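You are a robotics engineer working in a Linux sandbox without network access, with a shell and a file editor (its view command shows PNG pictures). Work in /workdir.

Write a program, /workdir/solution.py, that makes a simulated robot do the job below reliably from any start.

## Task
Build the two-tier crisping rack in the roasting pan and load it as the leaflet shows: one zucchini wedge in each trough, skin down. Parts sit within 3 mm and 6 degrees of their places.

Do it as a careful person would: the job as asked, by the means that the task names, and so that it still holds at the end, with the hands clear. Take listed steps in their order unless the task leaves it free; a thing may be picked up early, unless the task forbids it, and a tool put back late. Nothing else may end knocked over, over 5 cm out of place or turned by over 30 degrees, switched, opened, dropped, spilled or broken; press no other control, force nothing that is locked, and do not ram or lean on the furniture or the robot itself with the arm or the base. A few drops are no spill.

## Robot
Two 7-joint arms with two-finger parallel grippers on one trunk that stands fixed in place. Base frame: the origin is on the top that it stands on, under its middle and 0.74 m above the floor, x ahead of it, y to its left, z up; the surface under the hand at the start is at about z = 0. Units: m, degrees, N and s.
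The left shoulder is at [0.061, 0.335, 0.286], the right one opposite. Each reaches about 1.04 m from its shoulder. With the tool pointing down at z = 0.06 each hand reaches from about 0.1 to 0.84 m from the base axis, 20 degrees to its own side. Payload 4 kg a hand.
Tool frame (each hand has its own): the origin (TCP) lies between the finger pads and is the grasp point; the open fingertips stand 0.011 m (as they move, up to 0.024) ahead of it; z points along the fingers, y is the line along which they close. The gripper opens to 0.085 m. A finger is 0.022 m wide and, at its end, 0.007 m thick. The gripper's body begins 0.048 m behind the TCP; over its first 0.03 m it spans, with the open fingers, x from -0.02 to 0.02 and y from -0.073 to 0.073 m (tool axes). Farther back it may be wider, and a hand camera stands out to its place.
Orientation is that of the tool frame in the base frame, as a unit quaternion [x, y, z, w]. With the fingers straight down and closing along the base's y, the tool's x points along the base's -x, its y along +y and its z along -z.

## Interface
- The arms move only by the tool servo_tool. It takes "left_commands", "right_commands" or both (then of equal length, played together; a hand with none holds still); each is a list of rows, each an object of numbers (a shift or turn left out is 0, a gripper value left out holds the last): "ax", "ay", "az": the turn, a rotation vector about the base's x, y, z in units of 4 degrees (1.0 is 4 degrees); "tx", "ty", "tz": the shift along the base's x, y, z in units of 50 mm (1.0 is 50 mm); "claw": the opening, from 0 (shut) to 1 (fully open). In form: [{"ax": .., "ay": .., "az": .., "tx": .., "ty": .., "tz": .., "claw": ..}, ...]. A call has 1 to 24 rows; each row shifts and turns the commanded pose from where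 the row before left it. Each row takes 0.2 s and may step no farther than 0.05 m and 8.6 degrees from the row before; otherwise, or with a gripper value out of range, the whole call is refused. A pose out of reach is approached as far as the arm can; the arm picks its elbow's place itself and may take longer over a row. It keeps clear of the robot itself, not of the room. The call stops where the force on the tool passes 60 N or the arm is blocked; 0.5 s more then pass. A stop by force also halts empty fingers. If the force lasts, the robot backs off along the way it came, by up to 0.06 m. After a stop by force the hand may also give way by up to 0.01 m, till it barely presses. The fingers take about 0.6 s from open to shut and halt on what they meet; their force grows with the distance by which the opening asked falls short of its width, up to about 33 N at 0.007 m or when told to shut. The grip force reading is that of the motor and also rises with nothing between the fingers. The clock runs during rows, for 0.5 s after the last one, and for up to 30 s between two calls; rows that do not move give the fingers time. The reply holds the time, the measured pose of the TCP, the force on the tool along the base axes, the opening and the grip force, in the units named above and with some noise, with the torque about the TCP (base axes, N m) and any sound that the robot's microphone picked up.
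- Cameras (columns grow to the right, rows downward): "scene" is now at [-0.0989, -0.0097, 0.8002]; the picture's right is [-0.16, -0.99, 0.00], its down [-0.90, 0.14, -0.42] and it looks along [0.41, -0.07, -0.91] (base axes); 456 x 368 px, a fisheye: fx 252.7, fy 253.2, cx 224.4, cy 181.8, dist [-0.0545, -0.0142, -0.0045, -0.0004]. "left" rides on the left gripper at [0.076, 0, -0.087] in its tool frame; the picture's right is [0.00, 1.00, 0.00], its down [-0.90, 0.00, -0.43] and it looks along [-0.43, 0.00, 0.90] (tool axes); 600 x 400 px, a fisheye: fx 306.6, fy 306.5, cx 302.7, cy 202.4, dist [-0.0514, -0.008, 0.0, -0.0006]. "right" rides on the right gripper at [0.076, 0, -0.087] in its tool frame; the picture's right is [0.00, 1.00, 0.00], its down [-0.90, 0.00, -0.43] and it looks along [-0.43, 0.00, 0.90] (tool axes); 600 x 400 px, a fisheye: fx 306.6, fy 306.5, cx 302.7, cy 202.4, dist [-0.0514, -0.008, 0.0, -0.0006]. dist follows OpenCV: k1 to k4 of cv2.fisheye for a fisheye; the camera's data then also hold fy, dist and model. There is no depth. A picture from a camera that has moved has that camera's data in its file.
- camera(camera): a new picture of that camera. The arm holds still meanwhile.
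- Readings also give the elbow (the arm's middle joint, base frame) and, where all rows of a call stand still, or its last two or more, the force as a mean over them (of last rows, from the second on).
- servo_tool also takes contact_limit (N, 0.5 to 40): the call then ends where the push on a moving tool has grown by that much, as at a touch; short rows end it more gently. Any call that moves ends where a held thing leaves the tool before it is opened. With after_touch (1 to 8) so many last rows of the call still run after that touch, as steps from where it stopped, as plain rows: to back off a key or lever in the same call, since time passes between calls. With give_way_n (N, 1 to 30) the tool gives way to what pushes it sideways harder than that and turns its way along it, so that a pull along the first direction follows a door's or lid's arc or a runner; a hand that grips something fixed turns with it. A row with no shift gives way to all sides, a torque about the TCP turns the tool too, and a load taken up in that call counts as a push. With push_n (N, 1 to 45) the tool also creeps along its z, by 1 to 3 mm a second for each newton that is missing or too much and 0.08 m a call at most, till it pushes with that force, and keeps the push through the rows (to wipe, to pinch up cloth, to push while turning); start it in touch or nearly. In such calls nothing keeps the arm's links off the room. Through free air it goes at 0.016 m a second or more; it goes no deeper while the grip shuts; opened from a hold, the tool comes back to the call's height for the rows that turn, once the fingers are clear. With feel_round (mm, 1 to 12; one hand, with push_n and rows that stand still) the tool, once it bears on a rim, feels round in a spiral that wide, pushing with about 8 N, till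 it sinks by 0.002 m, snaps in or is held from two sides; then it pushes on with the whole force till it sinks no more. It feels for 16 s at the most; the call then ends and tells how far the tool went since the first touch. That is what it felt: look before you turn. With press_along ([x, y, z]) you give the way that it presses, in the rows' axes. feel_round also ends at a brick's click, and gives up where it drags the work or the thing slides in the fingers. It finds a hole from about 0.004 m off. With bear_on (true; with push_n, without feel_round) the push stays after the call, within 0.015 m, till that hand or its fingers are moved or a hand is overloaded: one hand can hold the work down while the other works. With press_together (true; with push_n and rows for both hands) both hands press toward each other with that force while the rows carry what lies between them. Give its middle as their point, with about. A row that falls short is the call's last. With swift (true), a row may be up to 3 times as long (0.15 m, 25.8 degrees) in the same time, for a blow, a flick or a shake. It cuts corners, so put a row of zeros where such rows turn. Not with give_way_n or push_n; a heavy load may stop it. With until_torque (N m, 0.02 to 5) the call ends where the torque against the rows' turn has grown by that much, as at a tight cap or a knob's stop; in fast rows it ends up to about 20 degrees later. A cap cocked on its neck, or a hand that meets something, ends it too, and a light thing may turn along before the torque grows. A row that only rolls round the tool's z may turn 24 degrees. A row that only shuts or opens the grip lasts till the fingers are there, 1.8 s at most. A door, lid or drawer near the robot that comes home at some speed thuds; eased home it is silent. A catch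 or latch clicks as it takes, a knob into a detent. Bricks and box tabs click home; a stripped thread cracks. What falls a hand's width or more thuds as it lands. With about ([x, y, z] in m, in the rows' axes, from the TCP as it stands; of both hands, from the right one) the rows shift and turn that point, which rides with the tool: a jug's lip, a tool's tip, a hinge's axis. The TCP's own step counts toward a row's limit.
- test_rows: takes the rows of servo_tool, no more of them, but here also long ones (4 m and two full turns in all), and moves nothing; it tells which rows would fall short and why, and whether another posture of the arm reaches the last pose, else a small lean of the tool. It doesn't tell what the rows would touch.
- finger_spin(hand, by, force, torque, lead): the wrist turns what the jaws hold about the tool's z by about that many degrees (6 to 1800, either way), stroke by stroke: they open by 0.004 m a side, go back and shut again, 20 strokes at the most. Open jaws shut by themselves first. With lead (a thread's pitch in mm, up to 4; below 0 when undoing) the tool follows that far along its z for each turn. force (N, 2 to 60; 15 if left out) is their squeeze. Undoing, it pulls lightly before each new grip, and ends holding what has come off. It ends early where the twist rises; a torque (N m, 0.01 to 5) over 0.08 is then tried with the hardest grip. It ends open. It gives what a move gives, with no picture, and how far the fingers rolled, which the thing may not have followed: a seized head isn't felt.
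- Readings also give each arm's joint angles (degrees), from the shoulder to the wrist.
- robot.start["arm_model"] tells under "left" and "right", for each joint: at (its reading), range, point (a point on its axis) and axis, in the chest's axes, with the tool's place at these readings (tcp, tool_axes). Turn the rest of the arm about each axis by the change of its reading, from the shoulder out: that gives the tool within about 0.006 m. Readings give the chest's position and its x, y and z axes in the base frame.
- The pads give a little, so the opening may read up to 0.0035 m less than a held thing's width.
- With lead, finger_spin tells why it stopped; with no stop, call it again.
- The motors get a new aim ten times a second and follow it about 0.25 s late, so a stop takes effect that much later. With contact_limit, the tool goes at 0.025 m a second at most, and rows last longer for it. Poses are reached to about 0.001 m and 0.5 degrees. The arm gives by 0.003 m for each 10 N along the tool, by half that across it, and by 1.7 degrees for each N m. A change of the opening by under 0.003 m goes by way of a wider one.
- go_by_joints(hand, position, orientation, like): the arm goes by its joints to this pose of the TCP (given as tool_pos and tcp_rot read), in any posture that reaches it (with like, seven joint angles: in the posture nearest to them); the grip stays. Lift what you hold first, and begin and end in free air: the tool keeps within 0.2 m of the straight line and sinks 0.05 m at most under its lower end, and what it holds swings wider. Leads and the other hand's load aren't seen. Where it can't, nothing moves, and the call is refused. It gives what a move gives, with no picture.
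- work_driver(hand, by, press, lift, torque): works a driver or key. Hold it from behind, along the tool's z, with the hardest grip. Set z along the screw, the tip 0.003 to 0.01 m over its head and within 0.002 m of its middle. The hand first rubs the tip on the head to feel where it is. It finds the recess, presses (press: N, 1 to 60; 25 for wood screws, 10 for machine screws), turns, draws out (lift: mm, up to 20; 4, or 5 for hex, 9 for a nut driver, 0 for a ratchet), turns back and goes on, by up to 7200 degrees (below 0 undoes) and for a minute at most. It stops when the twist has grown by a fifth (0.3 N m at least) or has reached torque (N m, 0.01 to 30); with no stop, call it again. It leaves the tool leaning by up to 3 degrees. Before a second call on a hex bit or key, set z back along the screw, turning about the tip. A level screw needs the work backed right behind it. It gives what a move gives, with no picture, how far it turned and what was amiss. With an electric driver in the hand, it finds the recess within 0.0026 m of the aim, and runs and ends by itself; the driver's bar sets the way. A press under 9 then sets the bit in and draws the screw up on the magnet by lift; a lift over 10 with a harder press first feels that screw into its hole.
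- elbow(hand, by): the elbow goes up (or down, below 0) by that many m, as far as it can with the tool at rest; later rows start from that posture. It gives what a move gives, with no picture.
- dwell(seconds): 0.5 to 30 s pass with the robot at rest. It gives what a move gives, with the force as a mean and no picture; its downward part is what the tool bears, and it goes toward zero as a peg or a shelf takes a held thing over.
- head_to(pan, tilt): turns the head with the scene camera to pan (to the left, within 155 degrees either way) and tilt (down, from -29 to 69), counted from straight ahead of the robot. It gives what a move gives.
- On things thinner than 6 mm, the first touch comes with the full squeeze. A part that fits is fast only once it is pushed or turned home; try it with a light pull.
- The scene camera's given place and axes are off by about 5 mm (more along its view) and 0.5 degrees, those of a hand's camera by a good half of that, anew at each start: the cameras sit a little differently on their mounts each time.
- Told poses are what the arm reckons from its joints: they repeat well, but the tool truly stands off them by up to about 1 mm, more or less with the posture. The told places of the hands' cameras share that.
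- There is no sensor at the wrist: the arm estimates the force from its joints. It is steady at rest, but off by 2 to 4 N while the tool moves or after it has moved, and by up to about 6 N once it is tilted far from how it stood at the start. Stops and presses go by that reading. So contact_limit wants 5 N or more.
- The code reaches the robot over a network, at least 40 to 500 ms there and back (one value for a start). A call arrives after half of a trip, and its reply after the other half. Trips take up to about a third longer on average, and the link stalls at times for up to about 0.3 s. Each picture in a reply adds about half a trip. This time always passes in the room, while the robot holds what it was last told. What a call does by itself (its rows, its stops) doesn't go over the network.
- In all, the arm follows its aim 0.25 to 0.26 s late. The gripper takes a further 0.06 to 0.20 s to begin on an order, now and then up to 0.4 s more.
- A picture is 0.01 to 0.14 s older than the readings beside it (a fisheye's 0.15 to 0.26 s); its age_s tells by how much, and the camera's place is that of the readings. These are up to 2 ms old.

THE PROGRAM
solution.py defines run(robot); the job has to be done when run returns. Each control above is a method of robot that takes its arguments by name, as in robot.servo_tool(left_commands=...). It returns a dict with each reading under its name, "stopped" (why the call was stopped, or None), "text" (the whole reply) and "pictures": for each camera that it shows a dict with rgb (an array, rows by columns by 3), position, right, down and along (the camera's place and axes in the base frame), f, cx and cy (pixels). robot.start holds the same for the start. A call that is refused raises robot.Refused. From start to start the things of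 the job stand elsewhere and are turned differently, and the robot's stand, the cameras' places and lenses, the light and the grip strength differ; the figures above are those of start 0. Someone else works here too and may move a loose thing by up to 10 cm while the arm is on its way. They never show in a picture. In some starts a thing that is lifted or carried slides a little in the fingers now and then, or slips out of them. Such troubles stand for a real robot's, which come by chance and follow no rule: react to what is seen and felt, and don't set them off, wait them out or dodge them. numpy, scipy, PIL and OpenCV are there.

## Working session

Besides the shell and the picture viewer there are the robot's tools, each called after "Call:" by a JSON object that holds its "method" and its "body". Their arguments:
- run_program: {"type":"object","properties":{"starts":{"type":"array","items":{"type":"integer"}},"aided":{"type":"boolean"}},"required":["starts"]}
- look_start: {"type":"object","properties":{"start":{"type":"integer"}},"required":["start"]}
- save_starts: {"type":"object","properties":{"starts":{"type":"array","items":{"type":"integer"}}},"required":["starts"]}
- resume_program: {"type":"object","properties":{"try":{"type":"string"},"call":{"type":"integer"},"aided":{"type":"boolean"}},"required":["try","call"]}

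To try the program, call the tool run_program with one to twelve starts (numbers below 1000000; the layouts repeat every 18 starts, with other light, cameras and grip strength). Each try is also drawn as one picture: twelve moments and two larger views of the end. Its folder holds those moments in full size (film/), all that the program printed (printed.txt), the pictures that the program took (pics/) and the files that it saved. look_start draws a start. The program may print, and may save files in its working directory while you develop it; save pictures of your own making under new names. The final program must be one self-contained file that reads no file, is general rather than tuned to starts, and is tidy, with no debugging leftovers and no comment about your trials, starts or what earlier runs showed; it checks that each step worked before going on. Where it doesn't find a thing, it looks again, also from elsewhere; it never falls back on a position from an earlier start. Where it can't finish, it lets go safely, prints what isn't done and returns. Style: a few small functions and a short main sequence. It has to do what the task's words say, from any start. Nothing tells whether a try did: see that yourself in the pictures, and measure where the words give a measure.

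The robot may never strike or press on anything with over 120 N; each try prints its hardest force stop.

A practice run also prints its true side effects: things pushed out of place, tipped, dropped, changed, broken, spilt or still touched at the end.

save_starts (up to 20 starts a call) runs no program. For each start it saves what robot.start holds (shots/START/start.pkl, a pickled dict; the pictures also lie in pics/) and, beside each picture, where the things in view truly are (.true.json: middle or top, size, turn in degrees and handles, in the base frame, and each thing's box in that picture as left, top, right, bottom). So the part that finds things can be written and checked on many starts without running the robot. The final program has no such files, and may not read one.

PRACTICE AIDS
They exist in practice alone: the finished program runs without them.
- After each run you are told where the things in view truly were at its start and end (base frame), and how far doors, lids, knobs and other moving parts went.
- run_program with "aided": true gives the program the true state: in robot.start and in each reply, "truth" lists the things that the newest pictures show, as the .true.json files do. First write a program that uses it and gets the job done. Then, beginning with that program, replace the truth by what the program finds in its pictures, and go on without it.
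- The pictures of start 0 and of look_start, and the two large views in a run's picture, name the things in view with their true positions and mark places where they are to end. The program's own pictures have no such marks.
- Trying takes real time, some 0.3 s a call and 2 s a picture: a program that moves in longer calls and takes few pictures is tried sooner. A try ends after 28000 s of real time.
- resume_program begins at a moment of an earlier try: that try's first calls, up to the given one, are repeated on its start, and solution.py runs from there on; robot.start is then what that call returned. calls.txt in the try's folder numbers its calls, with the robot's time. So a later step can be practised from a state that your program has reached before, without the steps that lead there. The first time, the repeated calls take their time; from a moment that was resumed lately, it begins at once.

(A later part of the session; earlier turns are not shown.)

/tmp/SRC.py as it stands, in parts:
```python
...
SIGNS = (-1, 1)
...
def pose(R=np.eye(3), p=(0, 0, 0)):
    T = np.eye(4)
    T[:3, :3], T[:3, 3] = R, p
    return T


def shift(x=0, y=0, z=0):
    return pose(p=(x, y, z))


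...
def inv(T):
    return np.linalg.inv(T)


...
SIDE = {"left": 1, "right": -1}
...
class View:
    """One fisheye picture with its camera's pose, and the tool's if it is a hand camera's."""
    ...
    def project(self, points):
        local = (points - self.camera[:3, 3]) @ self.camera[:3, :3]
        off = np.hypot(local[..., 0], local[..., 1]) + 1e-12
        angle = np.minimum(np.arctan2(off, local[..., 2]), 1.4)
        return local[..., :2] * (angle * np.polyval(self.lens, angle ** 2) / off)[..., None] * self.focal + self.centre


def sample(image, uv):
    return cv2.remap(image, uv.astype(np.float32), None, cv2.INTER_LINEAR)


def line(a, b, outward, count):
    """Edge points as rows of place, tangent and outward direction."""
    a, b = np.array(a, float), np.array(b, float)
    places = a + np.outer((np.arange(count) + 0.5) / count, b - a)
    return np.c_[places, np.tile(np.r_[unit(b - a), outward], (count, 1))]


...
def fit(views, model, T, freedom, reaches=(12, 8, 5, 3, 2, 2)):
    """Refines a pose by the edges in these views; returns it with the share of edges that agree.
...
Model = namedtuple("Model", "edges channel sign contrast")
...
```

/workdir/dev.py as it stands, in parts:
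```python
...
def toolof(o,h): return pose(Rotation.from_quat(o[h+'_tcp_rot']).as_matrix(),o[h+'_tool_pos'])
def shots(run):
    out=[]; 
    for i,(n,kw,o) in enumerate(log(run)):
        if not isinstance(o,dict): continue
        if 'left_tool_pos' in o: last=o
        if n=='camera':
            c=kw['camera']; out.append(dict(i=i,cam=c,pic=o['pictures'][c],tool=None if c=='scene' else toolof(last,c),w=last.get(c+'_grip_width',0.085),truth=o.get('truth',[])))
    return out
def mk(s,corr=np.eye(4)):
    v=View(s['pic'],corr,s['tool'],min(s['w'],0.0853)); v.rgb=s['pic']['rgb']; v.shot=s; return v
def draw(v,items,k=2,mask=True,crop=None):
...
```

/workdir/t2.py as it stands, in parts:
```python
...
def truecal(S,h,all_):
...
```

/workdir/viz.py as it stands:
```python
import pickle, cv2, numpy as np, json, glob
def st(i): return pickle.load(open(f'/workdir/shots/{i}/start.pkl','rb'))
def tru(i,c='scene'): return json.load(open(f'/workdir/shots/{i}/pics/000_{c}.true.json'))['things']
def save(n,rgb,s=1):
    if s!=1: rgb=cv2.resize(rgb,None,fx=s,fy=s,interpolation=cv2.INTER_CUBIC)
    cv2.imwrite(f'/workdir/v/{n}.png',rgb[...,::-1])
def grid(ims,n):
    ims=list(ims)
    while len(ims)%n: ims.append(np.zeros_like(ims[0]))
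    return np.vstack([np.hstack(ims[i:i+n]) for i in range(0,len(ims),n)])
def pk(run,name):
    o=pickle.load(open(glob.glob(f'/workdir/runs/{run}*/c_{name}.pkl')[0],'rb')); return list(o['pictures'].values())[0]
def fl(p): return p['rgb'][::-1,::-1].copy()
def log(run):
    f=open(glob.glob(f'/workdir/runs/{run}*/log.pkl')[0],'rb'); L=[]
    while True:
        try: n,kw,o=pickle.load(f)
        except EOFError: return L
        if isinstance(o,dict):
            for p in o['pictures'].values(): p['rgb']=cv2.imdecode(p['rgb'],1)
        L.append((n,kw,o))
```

View /workdir/v/a.png

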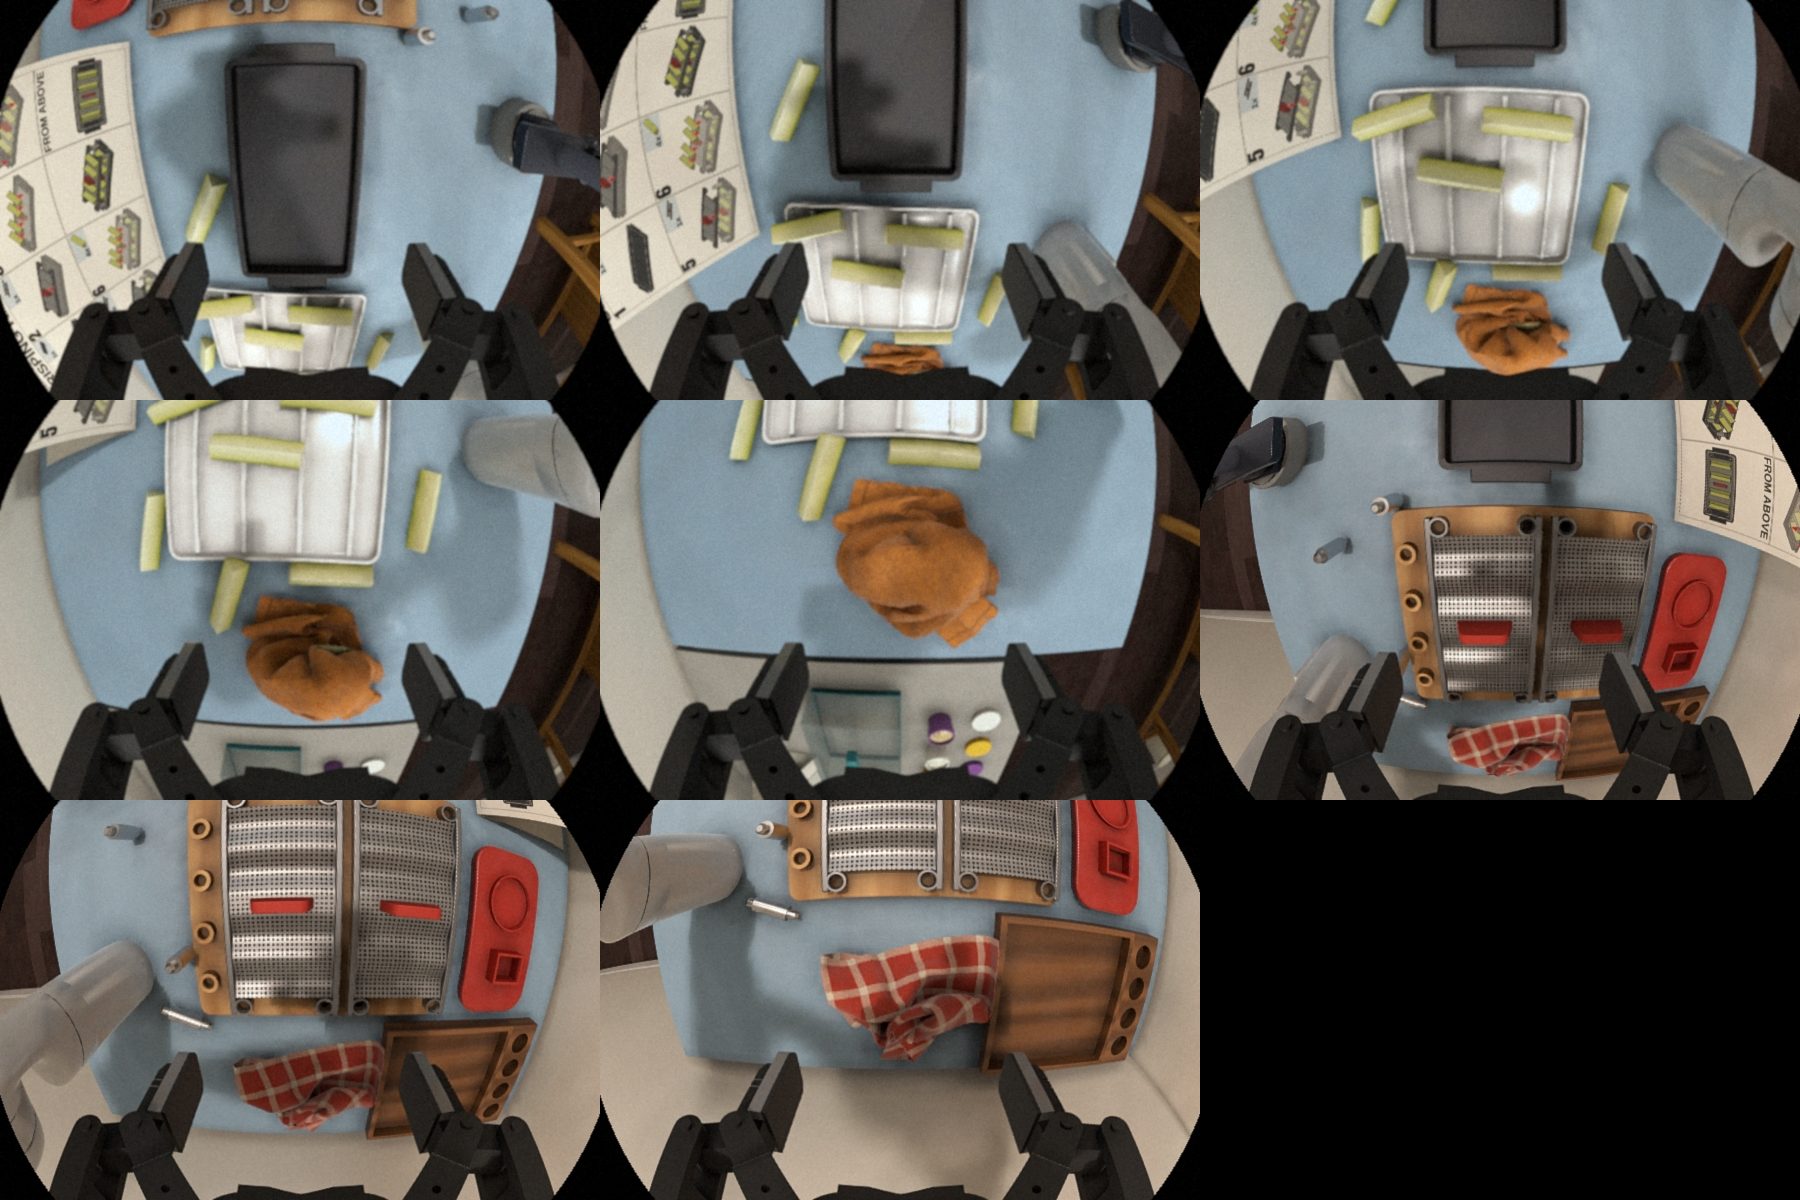

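```bash
cd /workdir && python -c "
from dev import *
ims=[]
for r in ['006_start20','006_start21','006_start22']:
  S=shots(r)
  for h in SIDE:
    L=[s for s in S if s['cam']==h]
    s=L[0]; v=mk(s); C=inv(v.tool)@v.camera
    print(r,h,len(L),C[:3,3],np.degrees(Rotation.from_matrix(C[:3,:3]).as_rotvec()),v.focal,v.centre,v.lens,[x['w'] for x in L][:3])
    im=np.percentile([s['pic']['rgb'] for s in L[:5]],75,axis=0).astype(np.uint8)
    ims.append(cv2.resize(np.clip(255*(im[215:400,60:540]/255.)**0.6,0,255).astype(np.uint8),None,fx=2,fy=2,interpolation=cv2.INTER_CUBIC))
save('a',grid(ims,2))
"
```

```text
006_start20 left 6 [ 0.0772  0.0005 -0.0872] [-19.9909 -19.9723  88.4781] [306.6 306.5] [302.7 202.4] [-0.0006  0.     -0.008  -0.0514  1.    ] [0.0851, 0.0851, 0.0851]
006_start20 right 10 [ 0.0762  0.     -0.0863] [-19.9562 -19.8822  88.5765] [306.6 306.5] [302.7 202.4] [-0.0006  0.     -0.008  -0.0514  1.    ] [0.0851, 0.0851, 0.0851]
006_start21 left 10 [ 0.0748 -0.     -0.0874] [-19.9283 -19.7196  88.4572] [306.6 306.5] [302.7 202.4] [-0.0006  0.     -0.008  -0.0514  1.    ] [0.0851, 0.0851, 0.0851]
006_start21 right 6 [ 0.0762  0.0003 -0.0863] [-19.9082 -20.0893  88.5011] [306.6 306.5] [302.7 202.4] [-0.0006  0.     -0.008  -0.0514  1.    ] [0.0851, 0.0851, 0.0851]
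006_start22 left 12 [ 0.0774  0.0001 -0.0872] [-20.1163 -20.0066  88.373 ] [306.6 306.5] [302.7 202.4] [-0.0006  0.     -0.008  -0.0514  1.    ] [0.0851, 0.0851, 0.0851]
006_start22 right 4 [ 0.0762 -0.0001 -0.0861] [-19.9037 -19.9124  88.3439] [306.6 306.5] [302.7 202.4] [-0.0006  0.     -0.008  -0.0514  1.    ] [0.0851, 0.0851, 0.0851]
```

View /workdir/v/a.png

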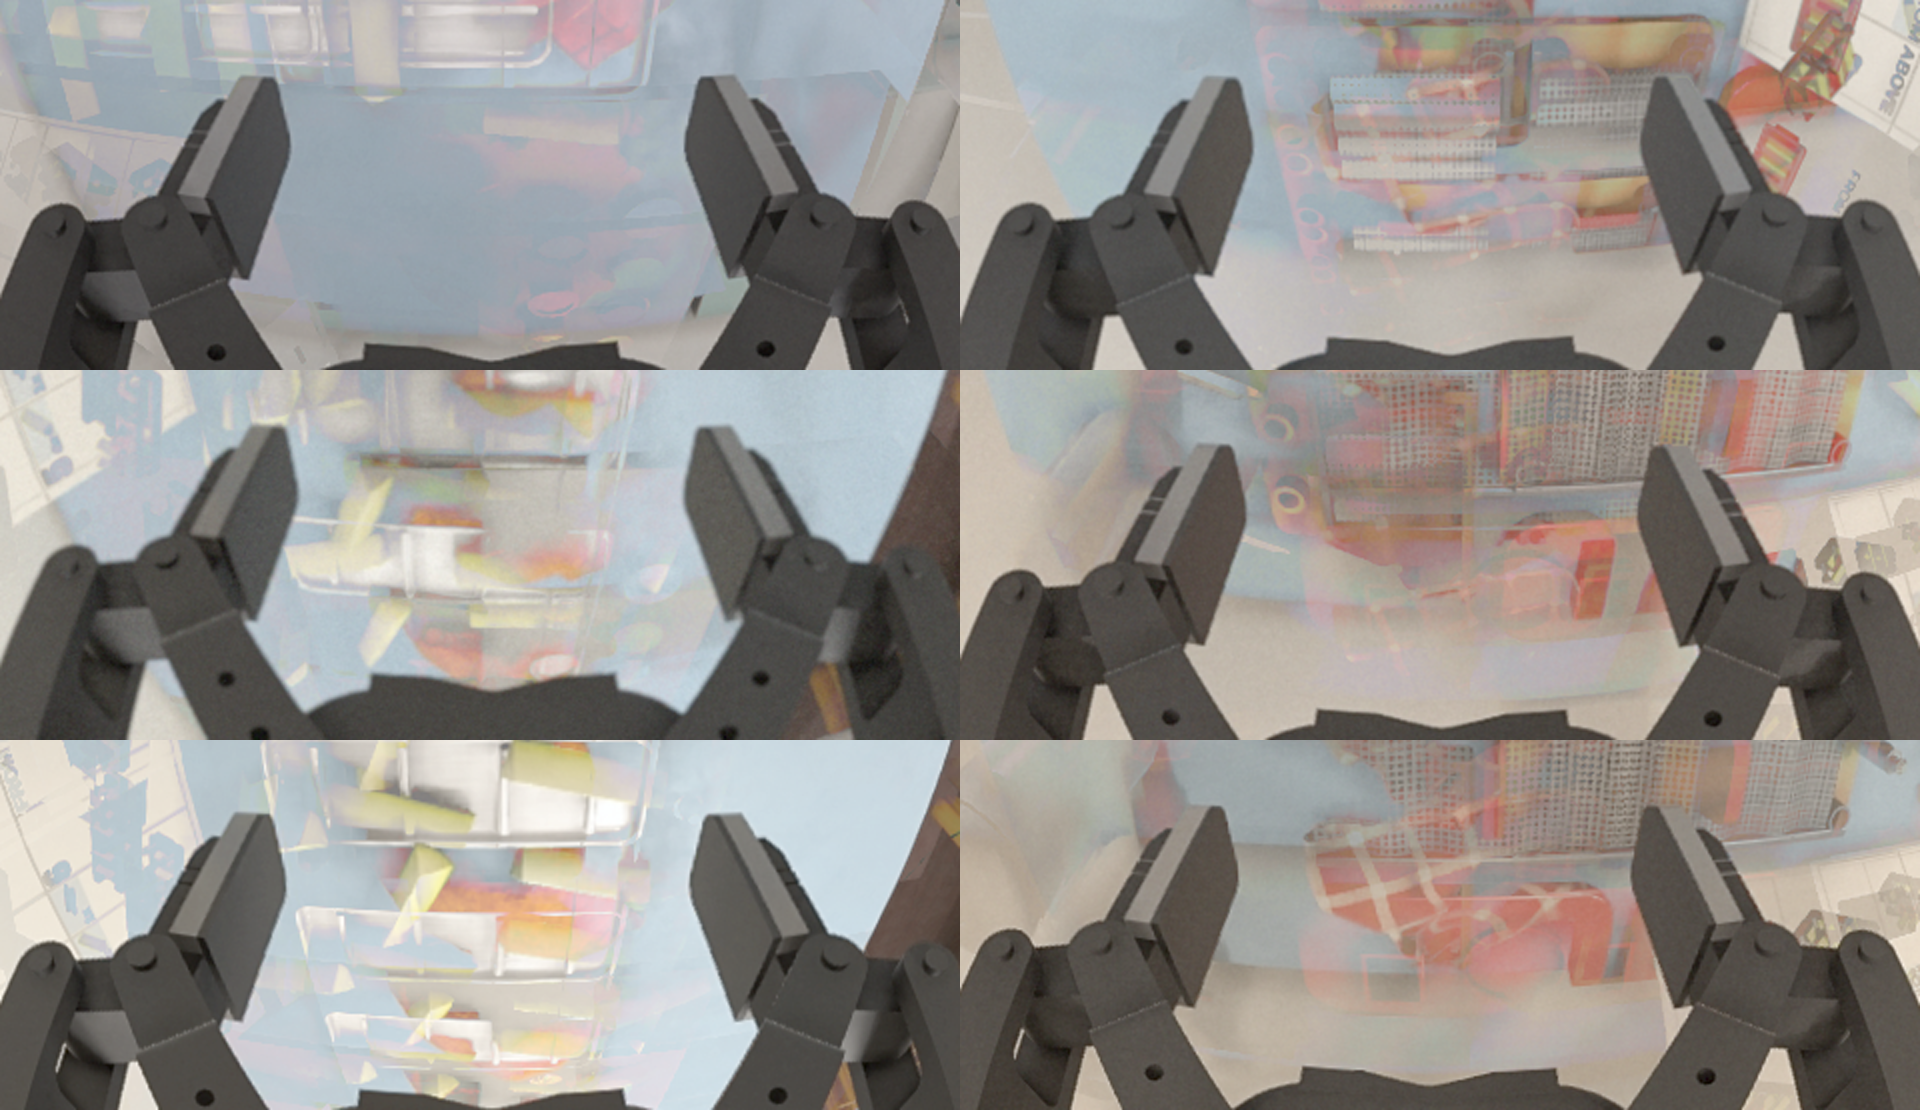

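```bash
cd /workdir && cat > t3.py <<'E'
from dev import *
import t2
def camof(p):
    return pose(Rotation.from_matrix(np.array([p[k] for k in ("right","down","along")]).T).as_matrix(),p['position'])
for i in (0,1,2):
    o=st(i)
    for h in SIDE:
        C=inv(toolof(o,h))@camof(o['pictures'][h]); print(C[:3,3],np.degrees(Rotation.from_matrix(C[:3,:3]).as_rotvec()), o['pictures'][h].keys())
MOUNT=C
def pe(eye):
    e=[]
    for s in SIGNS:
        e+=[line((-0.011,s*P[0],-0.018),(-0.011,s*P[0],0.007),-s*Y,16),
            line((-0.007,s*P[0],P[2]),(0.007,s*P[0],P[2]),-s*Y,10),
            line((0.011,s*(P[0]+0.001),P[2]),(0.011,s*(P[1]-0.001),P[2]),Z,6),
            line((0.011,s*P[1],0.003),(0.011,s*P[1],0.008),s*Y,4)]
    e=np.vstack(e); e[:,:3]-=MOUNT[:3,3]; return e
P=[0.0427,0.0492,0.011]
M=Model(pe,'dark',1,3)
def cal(pics):
    p=dict(pics[0]); p['rgb']=np.max([q['rgb'] for q in pics],axis=0)
    v=View(p); v.camera=MOUNT.copy(); v.rgb=p['rgb']
    v.dark=np.minimum(v.colour.mean(2),90)
    T,share=fit([v],M,shift(*MOUNT[:3,3]),[0.004]*3+[0.3]*3,(20,14,10,6,4,2,2))
    return v,T,share
if __name__=='__main__':
  ims=[]
  for r in ['006_start20','006_start21','006_start22']:
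    S=shots(r)
    for h in SIDE:
        v,T,sh=cal([s['pic'] for s in S if s['cam']==h][:4])
        corr=inv(MOUNT)@shift(*MOUNT[:3,3])@inv(T)@MOUNT
        c=t2.truecal(S,h,S)[0]
        print(r,h,sh,corr[:3,3]*1000,np.degrees(Rotation.from_matrix(corr[:3,:3]).as_rotvec()),'|',c[:3]*1000,np.degrees(c[3:]))
        ims.append(draw(v,[(M,T)],4,False)[880:1500,500:1900])
  save('a',grid(ims[:3],1))
E
python t3.py
```

```text
[ 0.0772  0.0008 -0.0871] [-19.8919 -19.9552  88.3182] dict_keys(['position', 'right', 'down', 'along', 'f', 'cx', 'cy', 'fy', 'dist', 'model', 'age_s', 'rgb'])
[ 0.0765  0.     -0.0861] [-19.8794 -19.9697  88.331 ] dict_keys(['position', 'right', 'down', 'along', 'f', 'cx', 'cy', 'fy', 'dist', 'model', 'age_s', 'rgb'])
[ 0.0758  0.0007 -0.0871] [-19.925  -20.106   88.4379] dict_keys(['position', 'right', 'down', 'along', 'f', 'cx', 'cy', 'fy', 'dist', 'model', 'age_s', 'rgb'])
[ 0.0761  0.0004 -0.0865] [-19.9056 -20.0965  88.4645] dict_keys(['position', 'right', 'down', 'along', 'f', 'cx', 'cy', 'fy', 'dist', 'model', 'age_s', 'rgb'])
[ 0.0755 -0.0002 -0.087 ] [-19.9312 -20.0246  88.4014] dict_keys(['position', 'right', 'down', 'along', 'f', 'cx', 'cy', 'fy', 'dist', 'model', 'age_s', 'rgb'])
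[ 0.0761  0.0003 -0.086 ] [-19.9568 -20.0261  88.3872] dict_keys(['position', 'right', 'down', 'along', 'f', 'cx', 'cy', 'fy', 'dist', 'model', 'age_s', 'rgb'])
006_start20 left 0.7222222222222222 [-0.5635 -0.9963  0.5204] [0.0057 0.0356 0.0831] | [ 5.6424 -2.8767 -1.8212] [-0.0495 -0.4592 -0.3406]
006_start20 right 0.7222222222222222 [-0.3132 -1.7384 -1.9101] [0.0032 0.0175 0.0086] | [ 1.0276 -3.5306 -4.9153] [-0.5509 -0.0346  0.0572]
006_start21 left 0.7222222222222222 [-1.1415  2.8241 -2.3463] [-0.0546 -0.0356 -0.0599] | [ 0.4838  2.1018 -7.5113] [-0.1863 -0.2813 -0.3235]
006_start21 right 0.7222222222222222 [ 0.7837 -0.7978 -0.8186] [-0.0018  0.0392  0.0118] | [ 0.3168 -2.5548 -3.3928] [-0.4906  0.2564  0.3152]
006_start22 left 0.7222222222222222 [-0.6088  0.1166  4.1258] [0.0048 0.017  0.0322] | [1.7507 0.6168 1.6195] [ 0.2275 -0.1323 -0.2918]
006_start22 right 0.7222222222222222 [ 2.3299  1.0843 -0.6485] [-0.0169  0.135   0.2116] | [ 2.5948  0.2673 -1.7218] [-0.1451  0.2804  0.2967]
```

View /workdir/v/a.png

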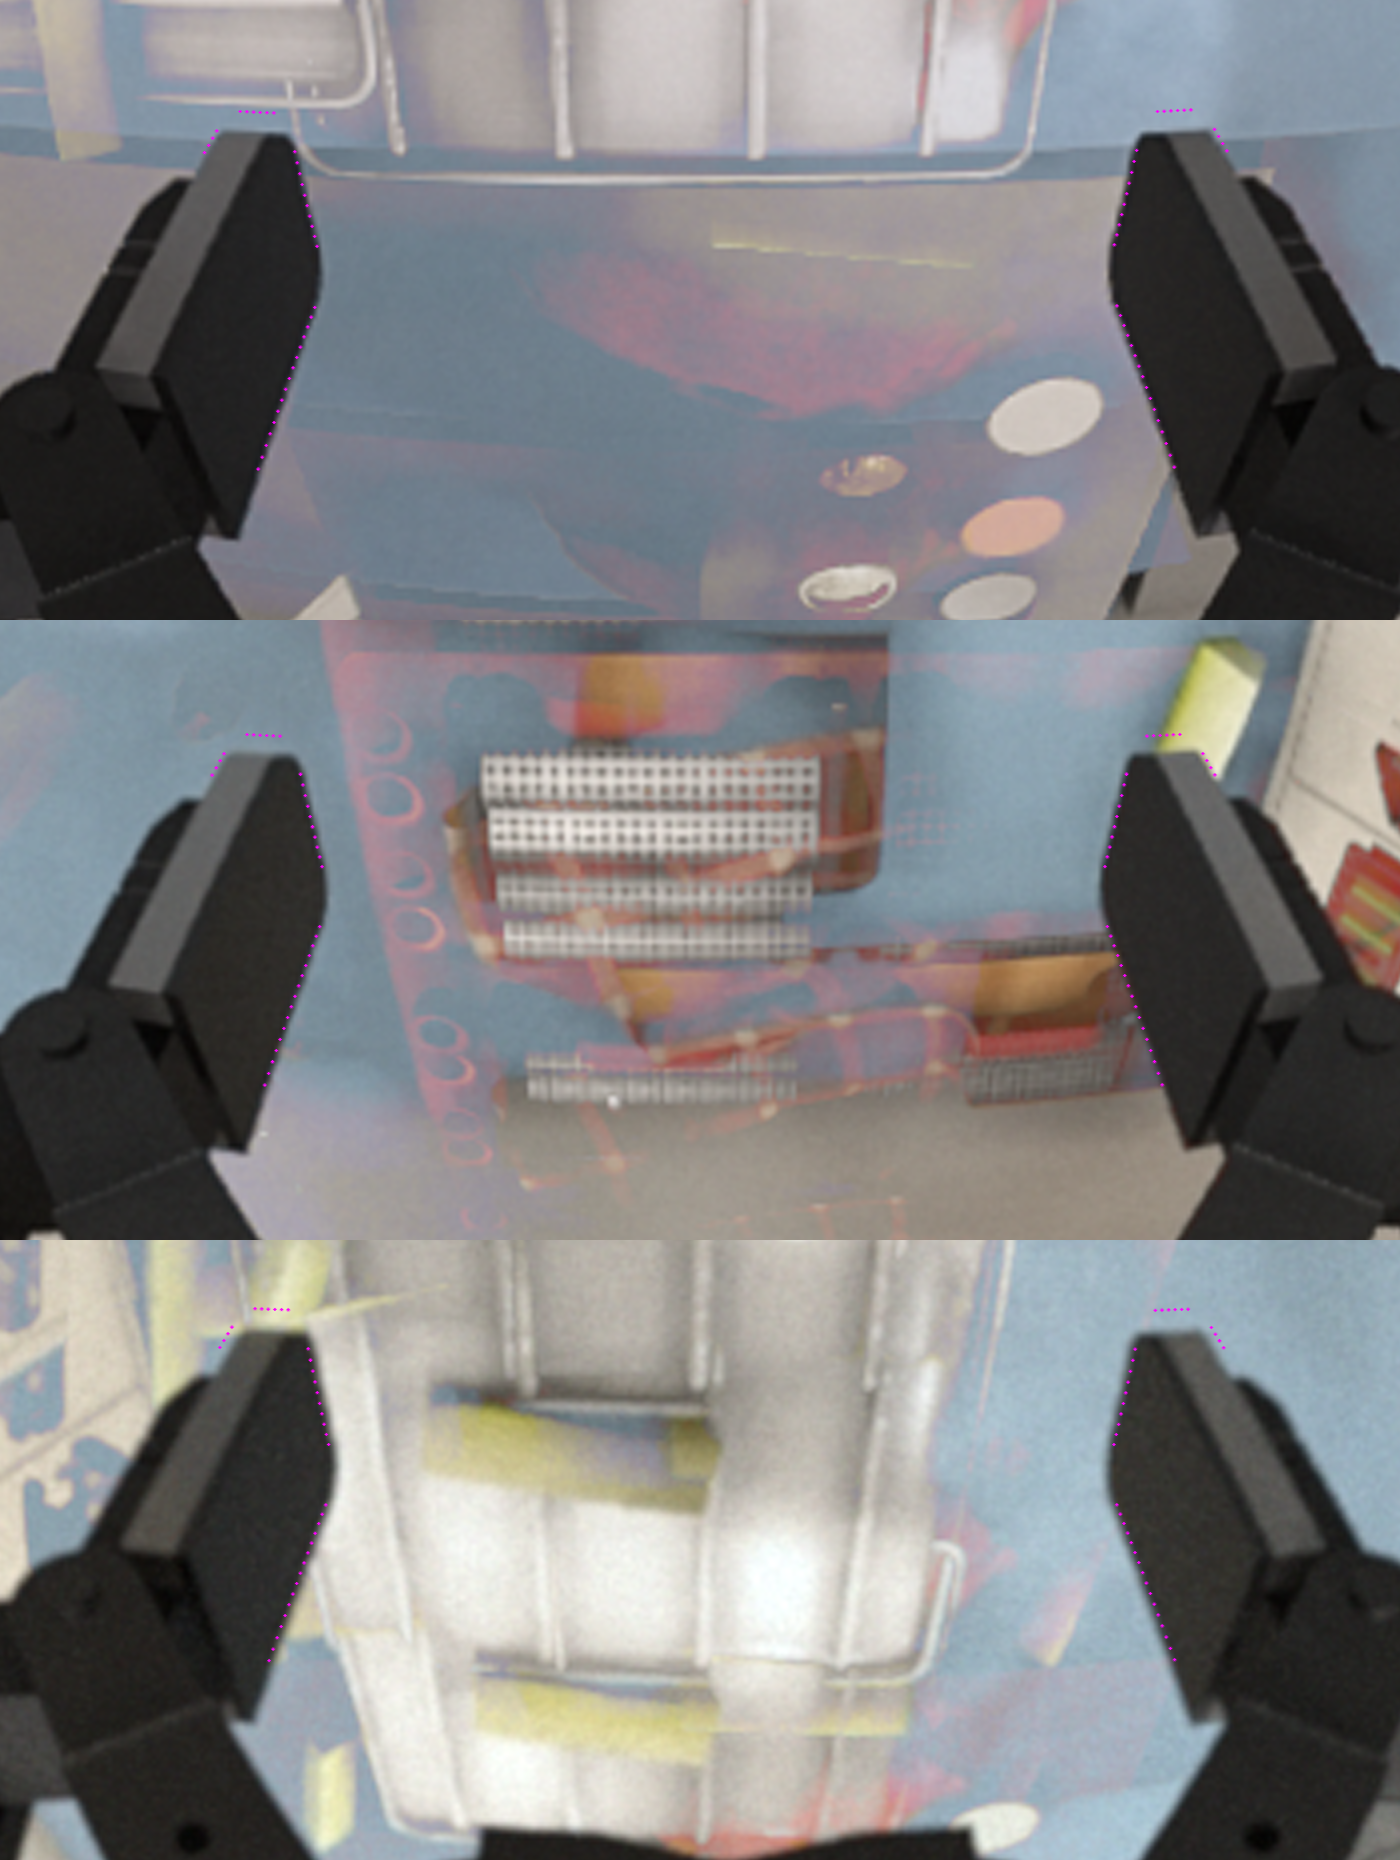

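```bash
cd /workdir && cat > t4.py <<'E'
from t3 import *
import t3
for r in ['006_start20']:
    L=log(r); o=L[0][2]
    for h in SIDE:
        print(h,(inv(toolof(o,h))@camof(o['pictures'][h]))[:3,3])
        for s in shots(r):
            if s['cam']==h: print('   ',(inv(s['tool'])@camof(s['pic']))[:3,3])
out=[];out2=[]
for i in range(18):
    o=st(i)
    for h in SIDE:
        v,T,sh=cal([o['pictures'][h]])
        true=shift(*MOUNT[:3,3])@inv(T)@MOUNT
        given=inv(toolof(o,h))@camof(o['pictures'][h])
        out.append(np.r_[true[:3,3]*1000,given[:3,3]*1000,sh,o[h+'_grip_width']*1000])
out=np.array(out); print(out.round(2)); g=out[:,6]>0.6; print(out[g].mean(0),out[g].std(0),g.sum())
E
python t4.py
```

```text
[ 0.0772  0.0008 -0.0871] [-19.8919 -19.9552  88.3182] dict_keys(['position', 'right', 'down', 'along', 'f', 'cx', 'cy', 'fy', 'dist', 'model', 'age_s', 'rgb'])
[ 0.0765  0.     -0.0861] [-19.8794 -19.9697  88.331 ] dict_keys(['position', 'right', 'down', 'along', 'f', 'cx', 'cy', 'fy', 'dist', 'model', 'age_s', 'rgb'])
[ 0.0758  0.0007 -0.0871] [-19.925  -20.106   88.4379] dict_keys(['position', 'right', 'down', 'along', 'f', 'cx', 'cy', 'fy', 'dist', 'model', 'age_s', 'rgb'])
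[ 0.0761  0.0004 -0.0865] [-19.9056 -20.0965  88.4645] dict_keys(['position', 'right', 'down', 'along', 'f', 'cx', 'cy', 'fy', 'dist', 'model', 'age_s', 'rgb'])
[ 0.0755 -0.0002 -0.087 ] [-19.9312 -20.0246  88.4014] dict_keys(['position', 'right', 'down', 'along', 'f', 'cx', 'cy', 'fy', 'dist', 'model', 'age_s', 'rgb'])
[ 0.0761  0.0003 -0.086 ] [-19.9568 -20.0261  88.3872] dict_keys(['position', 'right', 'down', 'along', 'f', 'cx', 'cy', 'fy', 'dist', 'model', 'age_s', 'rgb'])
left [ 0.0769 -0.0011 -0.087 ]
    [ 0.0772  0.0005 -0.0872]
    [ 0.0778  0.0007 -0.087 ]
    [ 0.0773  0.0003 -0.0871]
    [ 0.077  -0.001  -0.0871]
    [ 0.0772 -0.0006 -0.0874]
    [ 0.0771 -0.0006 -0.087 ]
right [ 0.0764 -0.0002 -0.0863]
    [ 0.0762  0.     -0.0863]
    [ 0.076  -0.0001 -0.0856]
    [ 0.0761  0.0001 -0.086 ]
    [ 0.0763 -0.0001 -0.0858]
    [ 0.0762 -0.0003 -0.0861]
    [ 0.0764  0.     -0.0859]
    [ 0.0766  0.0002 -0.0857]
    [ 0.0762 -0.0003 -0.0861]
    [ 0.0766  0.0001 -0.0857]
    [ 0.0761 -0.0003 -0.0863]
[[ 75.32  -0.21 -85.17  77.2    0.85 -87.1    0.68  85.3 ]
 [ 74.01   1.75 -88.89  76.53   0.03 -86.05   0.82  85.3 ]
 [ 73.7    0.12 -82.31  75.77   0.67 -87.15   0.72  85.3 ]
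 [ 73.85  -1.71 -87.01  76.1    0.38 -86.5    0.71  85.3 ]
 [ 78.96   0.24 -84.83  75.5   -0.2  -87.     0.72  85.1 ]
 [ 77.6   -0.5  -90.38  76.1    0.3  -86.     0.78  85.1 ]
 [ 79.94  -0.35 -85.22  77.1    0.3  -87.3    0.72  85.3 ]
 [ 74.2   -1.31 -84.07  76.2   -0.2  -85.9    0.76  85.3 ]
 [ 73.71  -0.18 -83.88  75.4   -0.17 -87.2    0.71  85.2 ]
 [ 75.81  -0.39 -85.32  76.2    0.1  -86.     0.68  85.2 ]
 [ 75.73   0.86 -86.5   76.53   0.9  -87.15   0.78  85.3 ]
 [ 73.83   0.23 -88.89  76.1    0.1  -86.3    0.75  85.3 ]
 [ 80.72   1.74 -89.19  76.    -0.95 -87.3    0.58  85.1 ]
 [ 76.19   0.49 -87.57  75.93  -0.05 -86.05   0.71  85.1 ]
 [ 74.6    1.23 -85.33  76.8   -0.5  -87.2    0.67  85.3 ]
 [ 73.39   0.14 -84.28  76.53  -0.03 -86.15   0.72  85.3 ]
 [ 76.28  -1.91 -87.23  76.5   -1.1  -87.2    0.71  85.1 ]
 [ 77.56  -1.72 -91.87  76.1   -0.4  -86.1    0.69  85.1 ]
 [ 74.03   2.45 -84.55  75.8   -0.02 -87.     0.72  85.2 ]
 [ 77.24  -0.8  -87.29  76.17  -0.26 -86.05   0.72  85.2 ]
 [ 70.46   0.08 -82.53  76.7   -1.03 -87.4    0.72  85.3 ]
 [ 77.68  -3.21 -90.5   76.77  -0.3  -86.35   0.73  85.3 ]
 [ 73.38  -0.72 -81.82  75.7   -0.93 -87.4    0.72  85.3 ]
 [ 75.95   0.76 -87.88  76.3   -0.37 -86.2    0.69  85.3 ]
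 [ 74.3    0.38 -86.57  75.3   -0.27 -87.3    0.72  85.3 ]
 [ 75.24   0.78 -82.13  76.1   -0.13 -86.2    0.72  85.3 ]
 [ 74.66   0.47 -89.94  75.5   -0.7  -87.2    0.72  85.3 ]
 [ 72.48  -2.45 -80.03  76.1   -0.14 -86.3    0.71  85.3 ]
 [ 72.1    4.81 -76.72  76.7   -0.57 -87.1    0.67  85.1 ]
 [ 72.11  -1.08 -83.    76.3   -0.3  -86.     0.75  85.1 ]
 [ 77.25   0.22 -92.37  76.7    0.6  -87.     0.72  85.2 ]
 [ 74.86   3.74 -81.79  76.33   0.43 -86.35   0.72  85.2 ]
 [ 73.78   1.37 -79.98  76.22  -1.22 -87.76   0.74  85.1 ]
 [ 74.35   0.68 -82.84  76.47  -0.37 -86.15   0.71  85.1 ]
 [ 79.07   0.22 -86.11  76.7   -0.87 -87.2    0.62  85.2 ]
 [ 76.13  -1.3  -87.85  76.6   -0.05 -86.1    0.58  85.2 ]]
[ 75.107    0.1316 -85.4351  76.2488  -0.1615 -86.6858   0.7191  85.2265] [2.1171 1.5595 3.4985 0.4569 0.524  0.5557 0.035  0.0851] 34
```

```bash
cd /workdir && python - <<'E'
from dev import *
L=log('006_start20')
for n,kw,o in L[:8]:
    print(n, {k:v for k,v in o.items() if k in('left_tool_pos','left_tcp_rot','t','left_grip_width','stopped')})
print(L[7][2]['text'][:1500] if 'text' in L[7][2] else '')
print(L[6][2]['pictures']['left']['right'],L[6][2]['pictures']['left']['position'])
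xs=np.arange(-0.2,0.9,0.004); ys=np.arange(-1.1,1.1,0.004)
G=np.stack(np.broadcast_arrays(xs[:,None],ys[None],0.),-1)
ims=[]
for i in range(18):
    o=st(i); v=View(o['pictures']['scene']); uv=v.project(G)
    c=sample(v.colour,uv); b=sample(v.blue,uv)*sample(v.clear,uv)
    m=(b>7)&(c[...,2]>50)
    cnt=m.sum(0)*0.004; yy=ys[cnt>0.12]; xx=xs[m.sum(1)*0.004>0.2]
    pan=[t for t in tru(i) if t['name']=='roasting pan'][0]['centre']
    print(i,pan,round(yy.min()-pan[1],3),round(yy.max()-pan[1],3),xx.min().round(3),xx.max().round(3),np.median(b[m]))
    c[m,0]=0
    ims.append(c.astype(np.uint8)[::-1,::-1])
save('a',grid(ims,3))
E
```

```text
start {'stopped': None, 't': 0.0, 'left_tool_pos': [0.37, -0.0656, 0.3973], 'left_tcp_rot': [0.0, 1.0, 0.001, 0.0], 'left_grip_width': 0.0851}
go_by_joints {'stopped': None, 't': 4.0, 'left_tool_pos': [0.2795, 0.3998, 0.4002], 'left_tcp_rot': [0.708, -0.706, 0.0, 0.001], 'left_grip_width': 0.0851}
go_by_joints {'stopped': None, 't': 14.7, 'left_tool_pos': [0.2797, 0.3997, 0.4002], 'left_tcp_rot': [0.708, -0.706, -0.001, 0.002], 'left_grip_width': 0.0851}
head_to {'stopped': None, 't': 16.1, 'left_tool_pos': [0.2797, 0.3997, 0.4002], 'left_tcp_rot': [0.707, -0.707, -0.001, 0.002], 'left_grip_width': 0.0851}
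camera {'stopped': None}
servo_tool {'stopped': None, 't': 18.8, 'left_tool_pos': [0.2994, 0.016, 0.2596], 'left_tcp_rot': [0.707, -0.707, 0.0, 0.0], 'left_grip_width': 0.0851}
camera {'stopped': None}
servo_tool {'stopped': None, 't': 20.3, 'left_tool_pos': [0.3003, 0.1611, 0.26], 'left_tcp_rot': [0.708, -0.706, 0.001, 0.001], 'left_grip_width': 0.0851}
t: 20.3
left_tool_pos: [0.3003, 0.1611, 0.26]
left_tcp_rot: [0.708, -0.706, 0.001, 0.001]
left_contact_force: [0.4, -0.7, 1.5]
left_ft_torque: [0.13, -0.14, 0.0]
left_grip_width: 0.0851
left_grasp_force: 0.0
left_joint angles: [8.3, 2.5, -27.3, 113.7, 1.1, 64.1, 53.9]
left_elbow: [0.0761, 0.3341, 0.706]
right_tool_pos: [0.2802, -0.3999, 0.4]
right_tcp_rot: [0.706, 0.708, 0.001, 0.001]
right_contact_force: [-2.1, -1.9, -2.9]
right_ft_torque: [0.44, -0.19, -0.05]
right_grip_width: 0.0851
right_grasp_force: 0.1
right_joint angles: [-18.3, -11.4, -0.3, 99.4, 0.0, 92.0, 108.1]
right_elbow: [-0.0211, -0.3091, 0.6981]
left joints allow a turn about the tool's z of: [120.0, -230.0]
chest position: [0.0001, -0.0001, 0.2859]
chest axes: [[1.0, 0.0001, 0.0], [-0.0001, 1.0, 0.0], [0.0, 0.0, 1.0]]
head pan, tilt: [0.1, 68.1]
[-1.      0.0016  0.0006] [ 0.2989 -0.0612  0.3468]
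0 [0.308, -0.127, 0.012] -0.693 1.115 -0.084 0.732 10.330864
1 [0.333, -0.029, 0.012] -0.711 0.713 -0.088 0.736 13.241552
2 [0.276, -0.219, 0.012] -0.381 1.127 -0.072 0.72 7.4304533
3 [0.31, 0.075, 0.012] -0.703 0.705 -0.088 0.724 10.277744Traceback (most recent call last):
  File "<stdin>", line 16, in <module>
    return umr_minimum(a, axis, None, out, keepdims, initial, where)
ValueError: zero-size array to reduction operation minimum which has no identity
```

View /workdir/v/a.png

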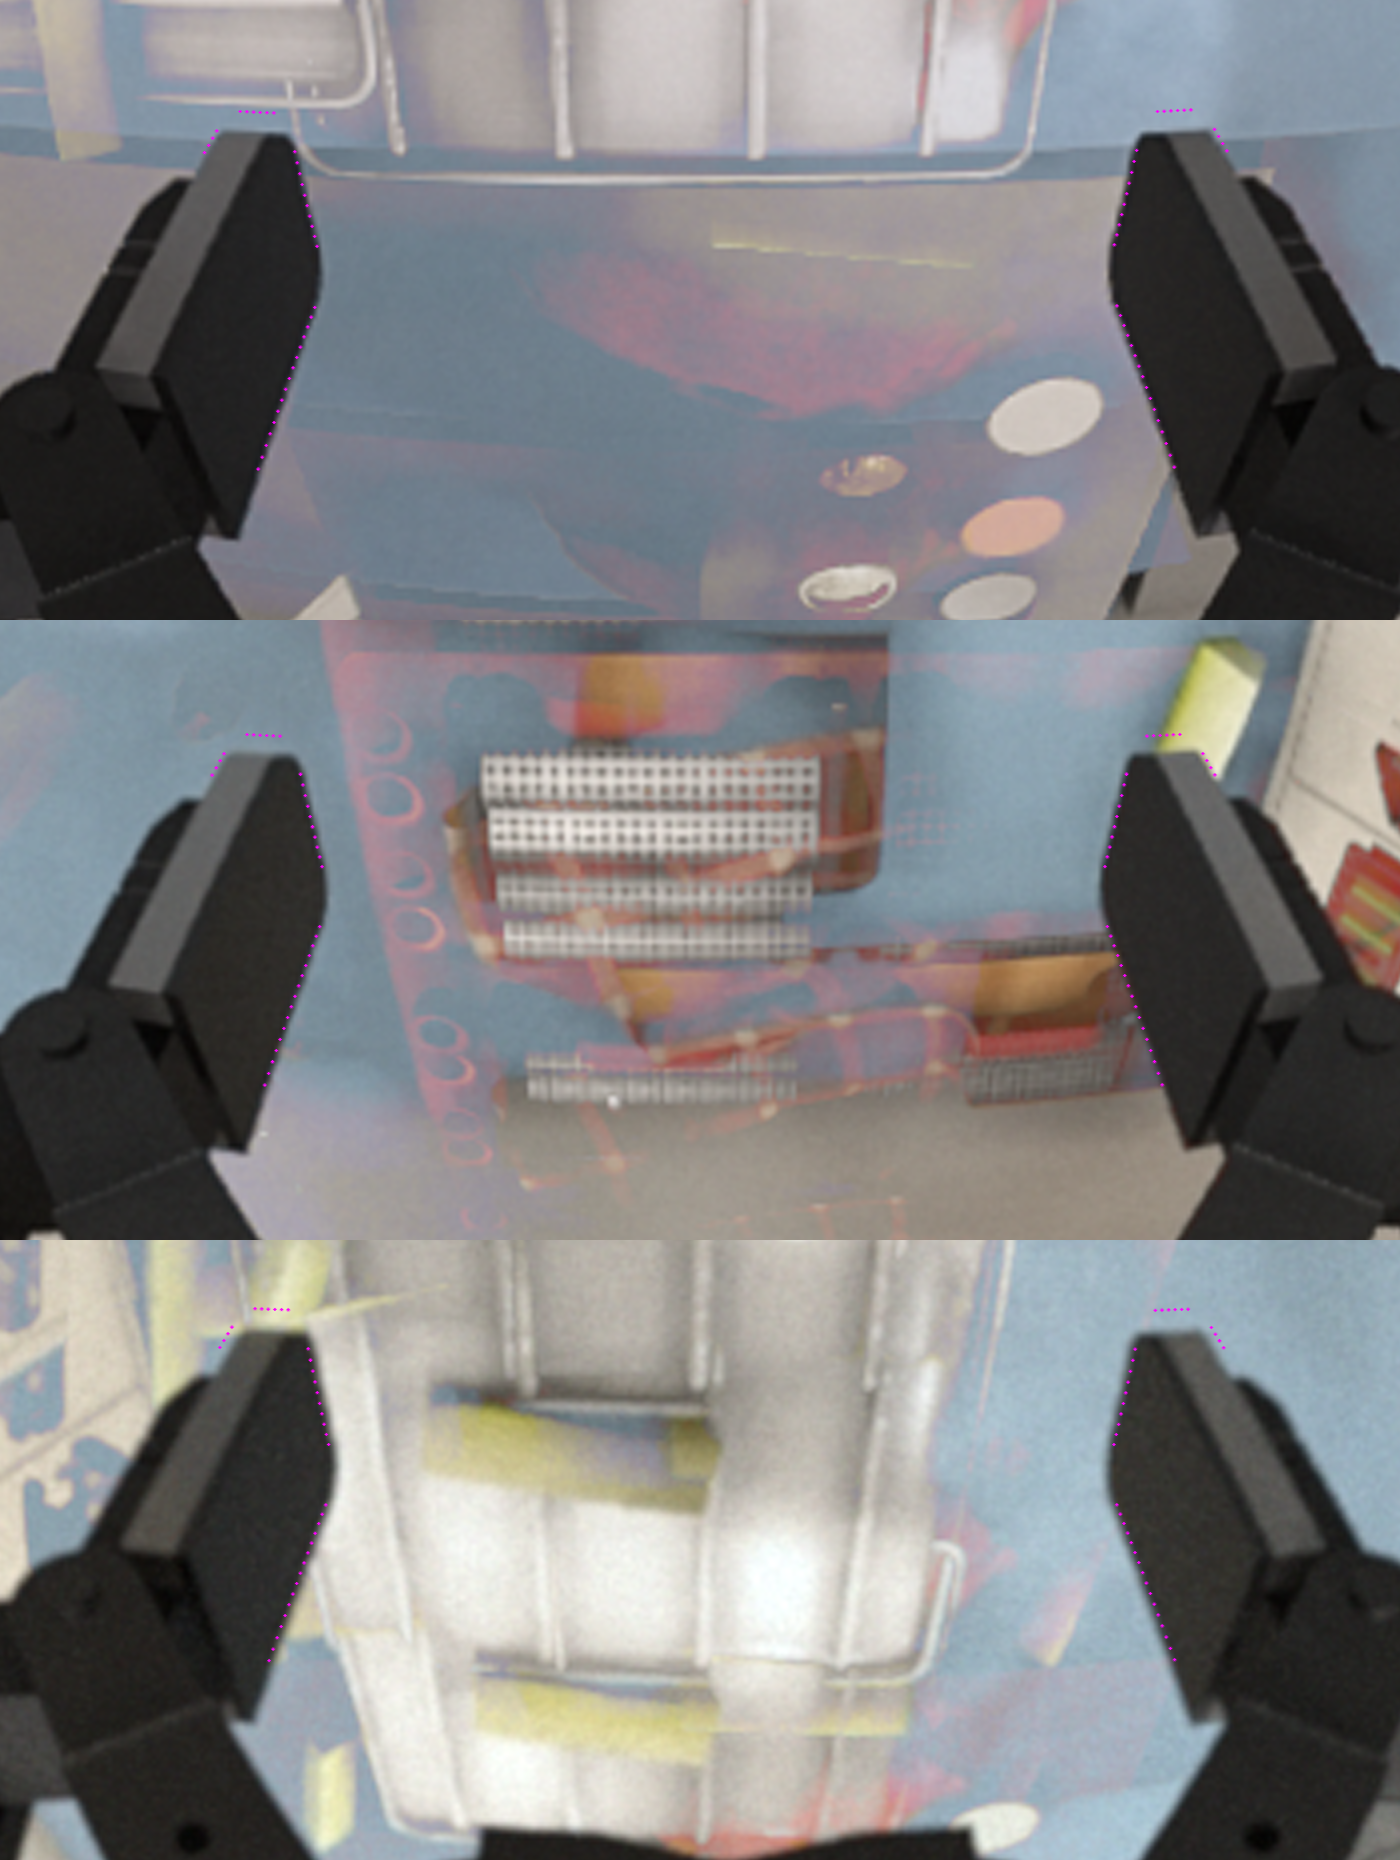

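```bash
cd /workdir && python - <<'E'
from dev import *
xs=np.arange(-0.2,0.9,0.004); ys=np.arange(-1.1,1.1,0.004)
G=np.stack(np.broadcast_arrays(xs[:,None],ys[None],0.),-1)
ims=[]
for i in range(18):
    o=st(i); v=View(o['pictures']['scene']); uv=v.project(G)
    c=sample(v.colour,uv); b=sample(cv2.GaussianBlur(v.blue,(0,0),1),uv); ok=(sample(v.clear,uv)>0.99)&(c[...,2]>50)
    lvl=np.percentile(b[ok],90)
    m=(b>lvl-7)&ok
    m=cv2.morphologyEx(m.astype(np.uint8),cv2.MORPH_OPEN,np.ones((5,5)))>0
    cnt=m.sum(0)*0.004; yy=ys[cnt>0.12]; xx=xs[m.sum(1)*0.004>0.2]
    pan=[t for t in tru(i) if t['name']=='roasting pan'][0]['centre']
    print(i,pan,round(yy.min()-pan[1],3),round(yy.max()-pan[1],3),xx.min().round(3),xx.max().round(3),np.percentile(b[ok],[10,30,50,60,70,80,90,98]).round(1))
    c[m,0]=0
    ims.append(c.astype(np.uint8)[::-1,::-1])
save('a',grid(ims,3))
E
```

```text
0 [0.308, -0.127, 0.012] -0.701 1.115 -0.084 0.736 [-9.4 -6.7 -4.1 -3.1  4.3  9.8 10.5 11.2]
1 [0.333, -0.029, 0.012] -0.711 0.713 -0.088 0.736 [-6.7 -4.3 -2.5 -0.8  6.5 12.8 13.5 14.2]
2 [0.276, -0.219, 0.012] -0.685 1.119 -0.08 0.736 [-12.9 -10.1  -7.7  -6.6   0.9   5.6   7.    7.7]
3 [0.31, 0.075, 0.012] -0.707 0.709 -0.088 0.732 [-9.9 -7.5 -5.6 -3.8  4.2  9.1 10.4 11.2]
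4 [0.31, 0.275, 0.012] -0.707 0.689 -0.084 0.724 [-14.8 -12.8 -11.3 -10.1  -4.9   2.7   3.8   4.5]
5 [0.319, -0.021, 0.012] -0.679 1.117 -0.084 0.728 [-13.7 -11.   -9.6  -8.   -2.3   4.6   5.5   6. ]
6 [0.31, -0.125, 0.012] -0.723 0.661 -0.084 0.74 [-11.5  -9.5  -6.9  -5.3   3.8   7.2   8.    8.9]
7 [0.294, 0.073, 0.012] -0.693 0.735 -0.096 0.732 [-9.4 -7.5 -5.5 -4.   1.6  9.4 10.5 11.5]
8 [0.318, 0.272, 0.012] -0.696 0.728 -0.08 0.752 [-14.6 -11.7  -9.6  -6.6   2.3   4.4   5.1   5.5]
9 [0.336, -0.032, 0.012] -0.688 0.724 -0.092 0.732 [-11.   -8.2  -6.2  -5.   -0.3   7.5   8.8   9.9]
10 [0.302, 0.285, 0.012] -0.705 0.699 -0.088 0.74 [-10.6  -9.2  -7.4  -6.3   0.2   7.5   8.5   9.5]
11 [0.321, 0.224, 0.012] -0.7 0.708 -0.084 0.728 [-11.   -9.1  -7.8  -6.    3.4   8.1   9.2  10.1]
12 [0.281, 0.073, 0.012] -0.517 0.719 -0.088 0.728 [-14.9 -12.1 -10.   -8.9  -6.6   2.9   4.4   5.4]
13 [0.304, -0.03, 0.012] -0.69 0.722 -0.088 0.74 [-16.2 -13.2 -11.6 -10.1  -5.2   2.1   3.3   4.3]
14 [0.31, 0.175, 0.012] -0.511 0.745 -0.08 0.752 [-15.  -11.9  -9.1  -2.6   3.7   4.7   5.3   5.9]
15 [0.306, -0.23, 0.012] -0.702 1.214 -0.08 0.732 [-12.6  -9.6  -7.4  -5.7  -0.9   5.3   6.    6.5]
16 [0.28, 0.12, 0.012] -0.64 0.748 -0.1 0.732 [-12.   -9.1  -6.8  -4.    4.5   6.3   7.    7.6]
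17 [0.309, -0.133, 0.012] -0.695 0.721 -0.092 0.732 [-12.5 -10.7  -8.1  -7.   -1.9   4.6   6.3   7.3]
```

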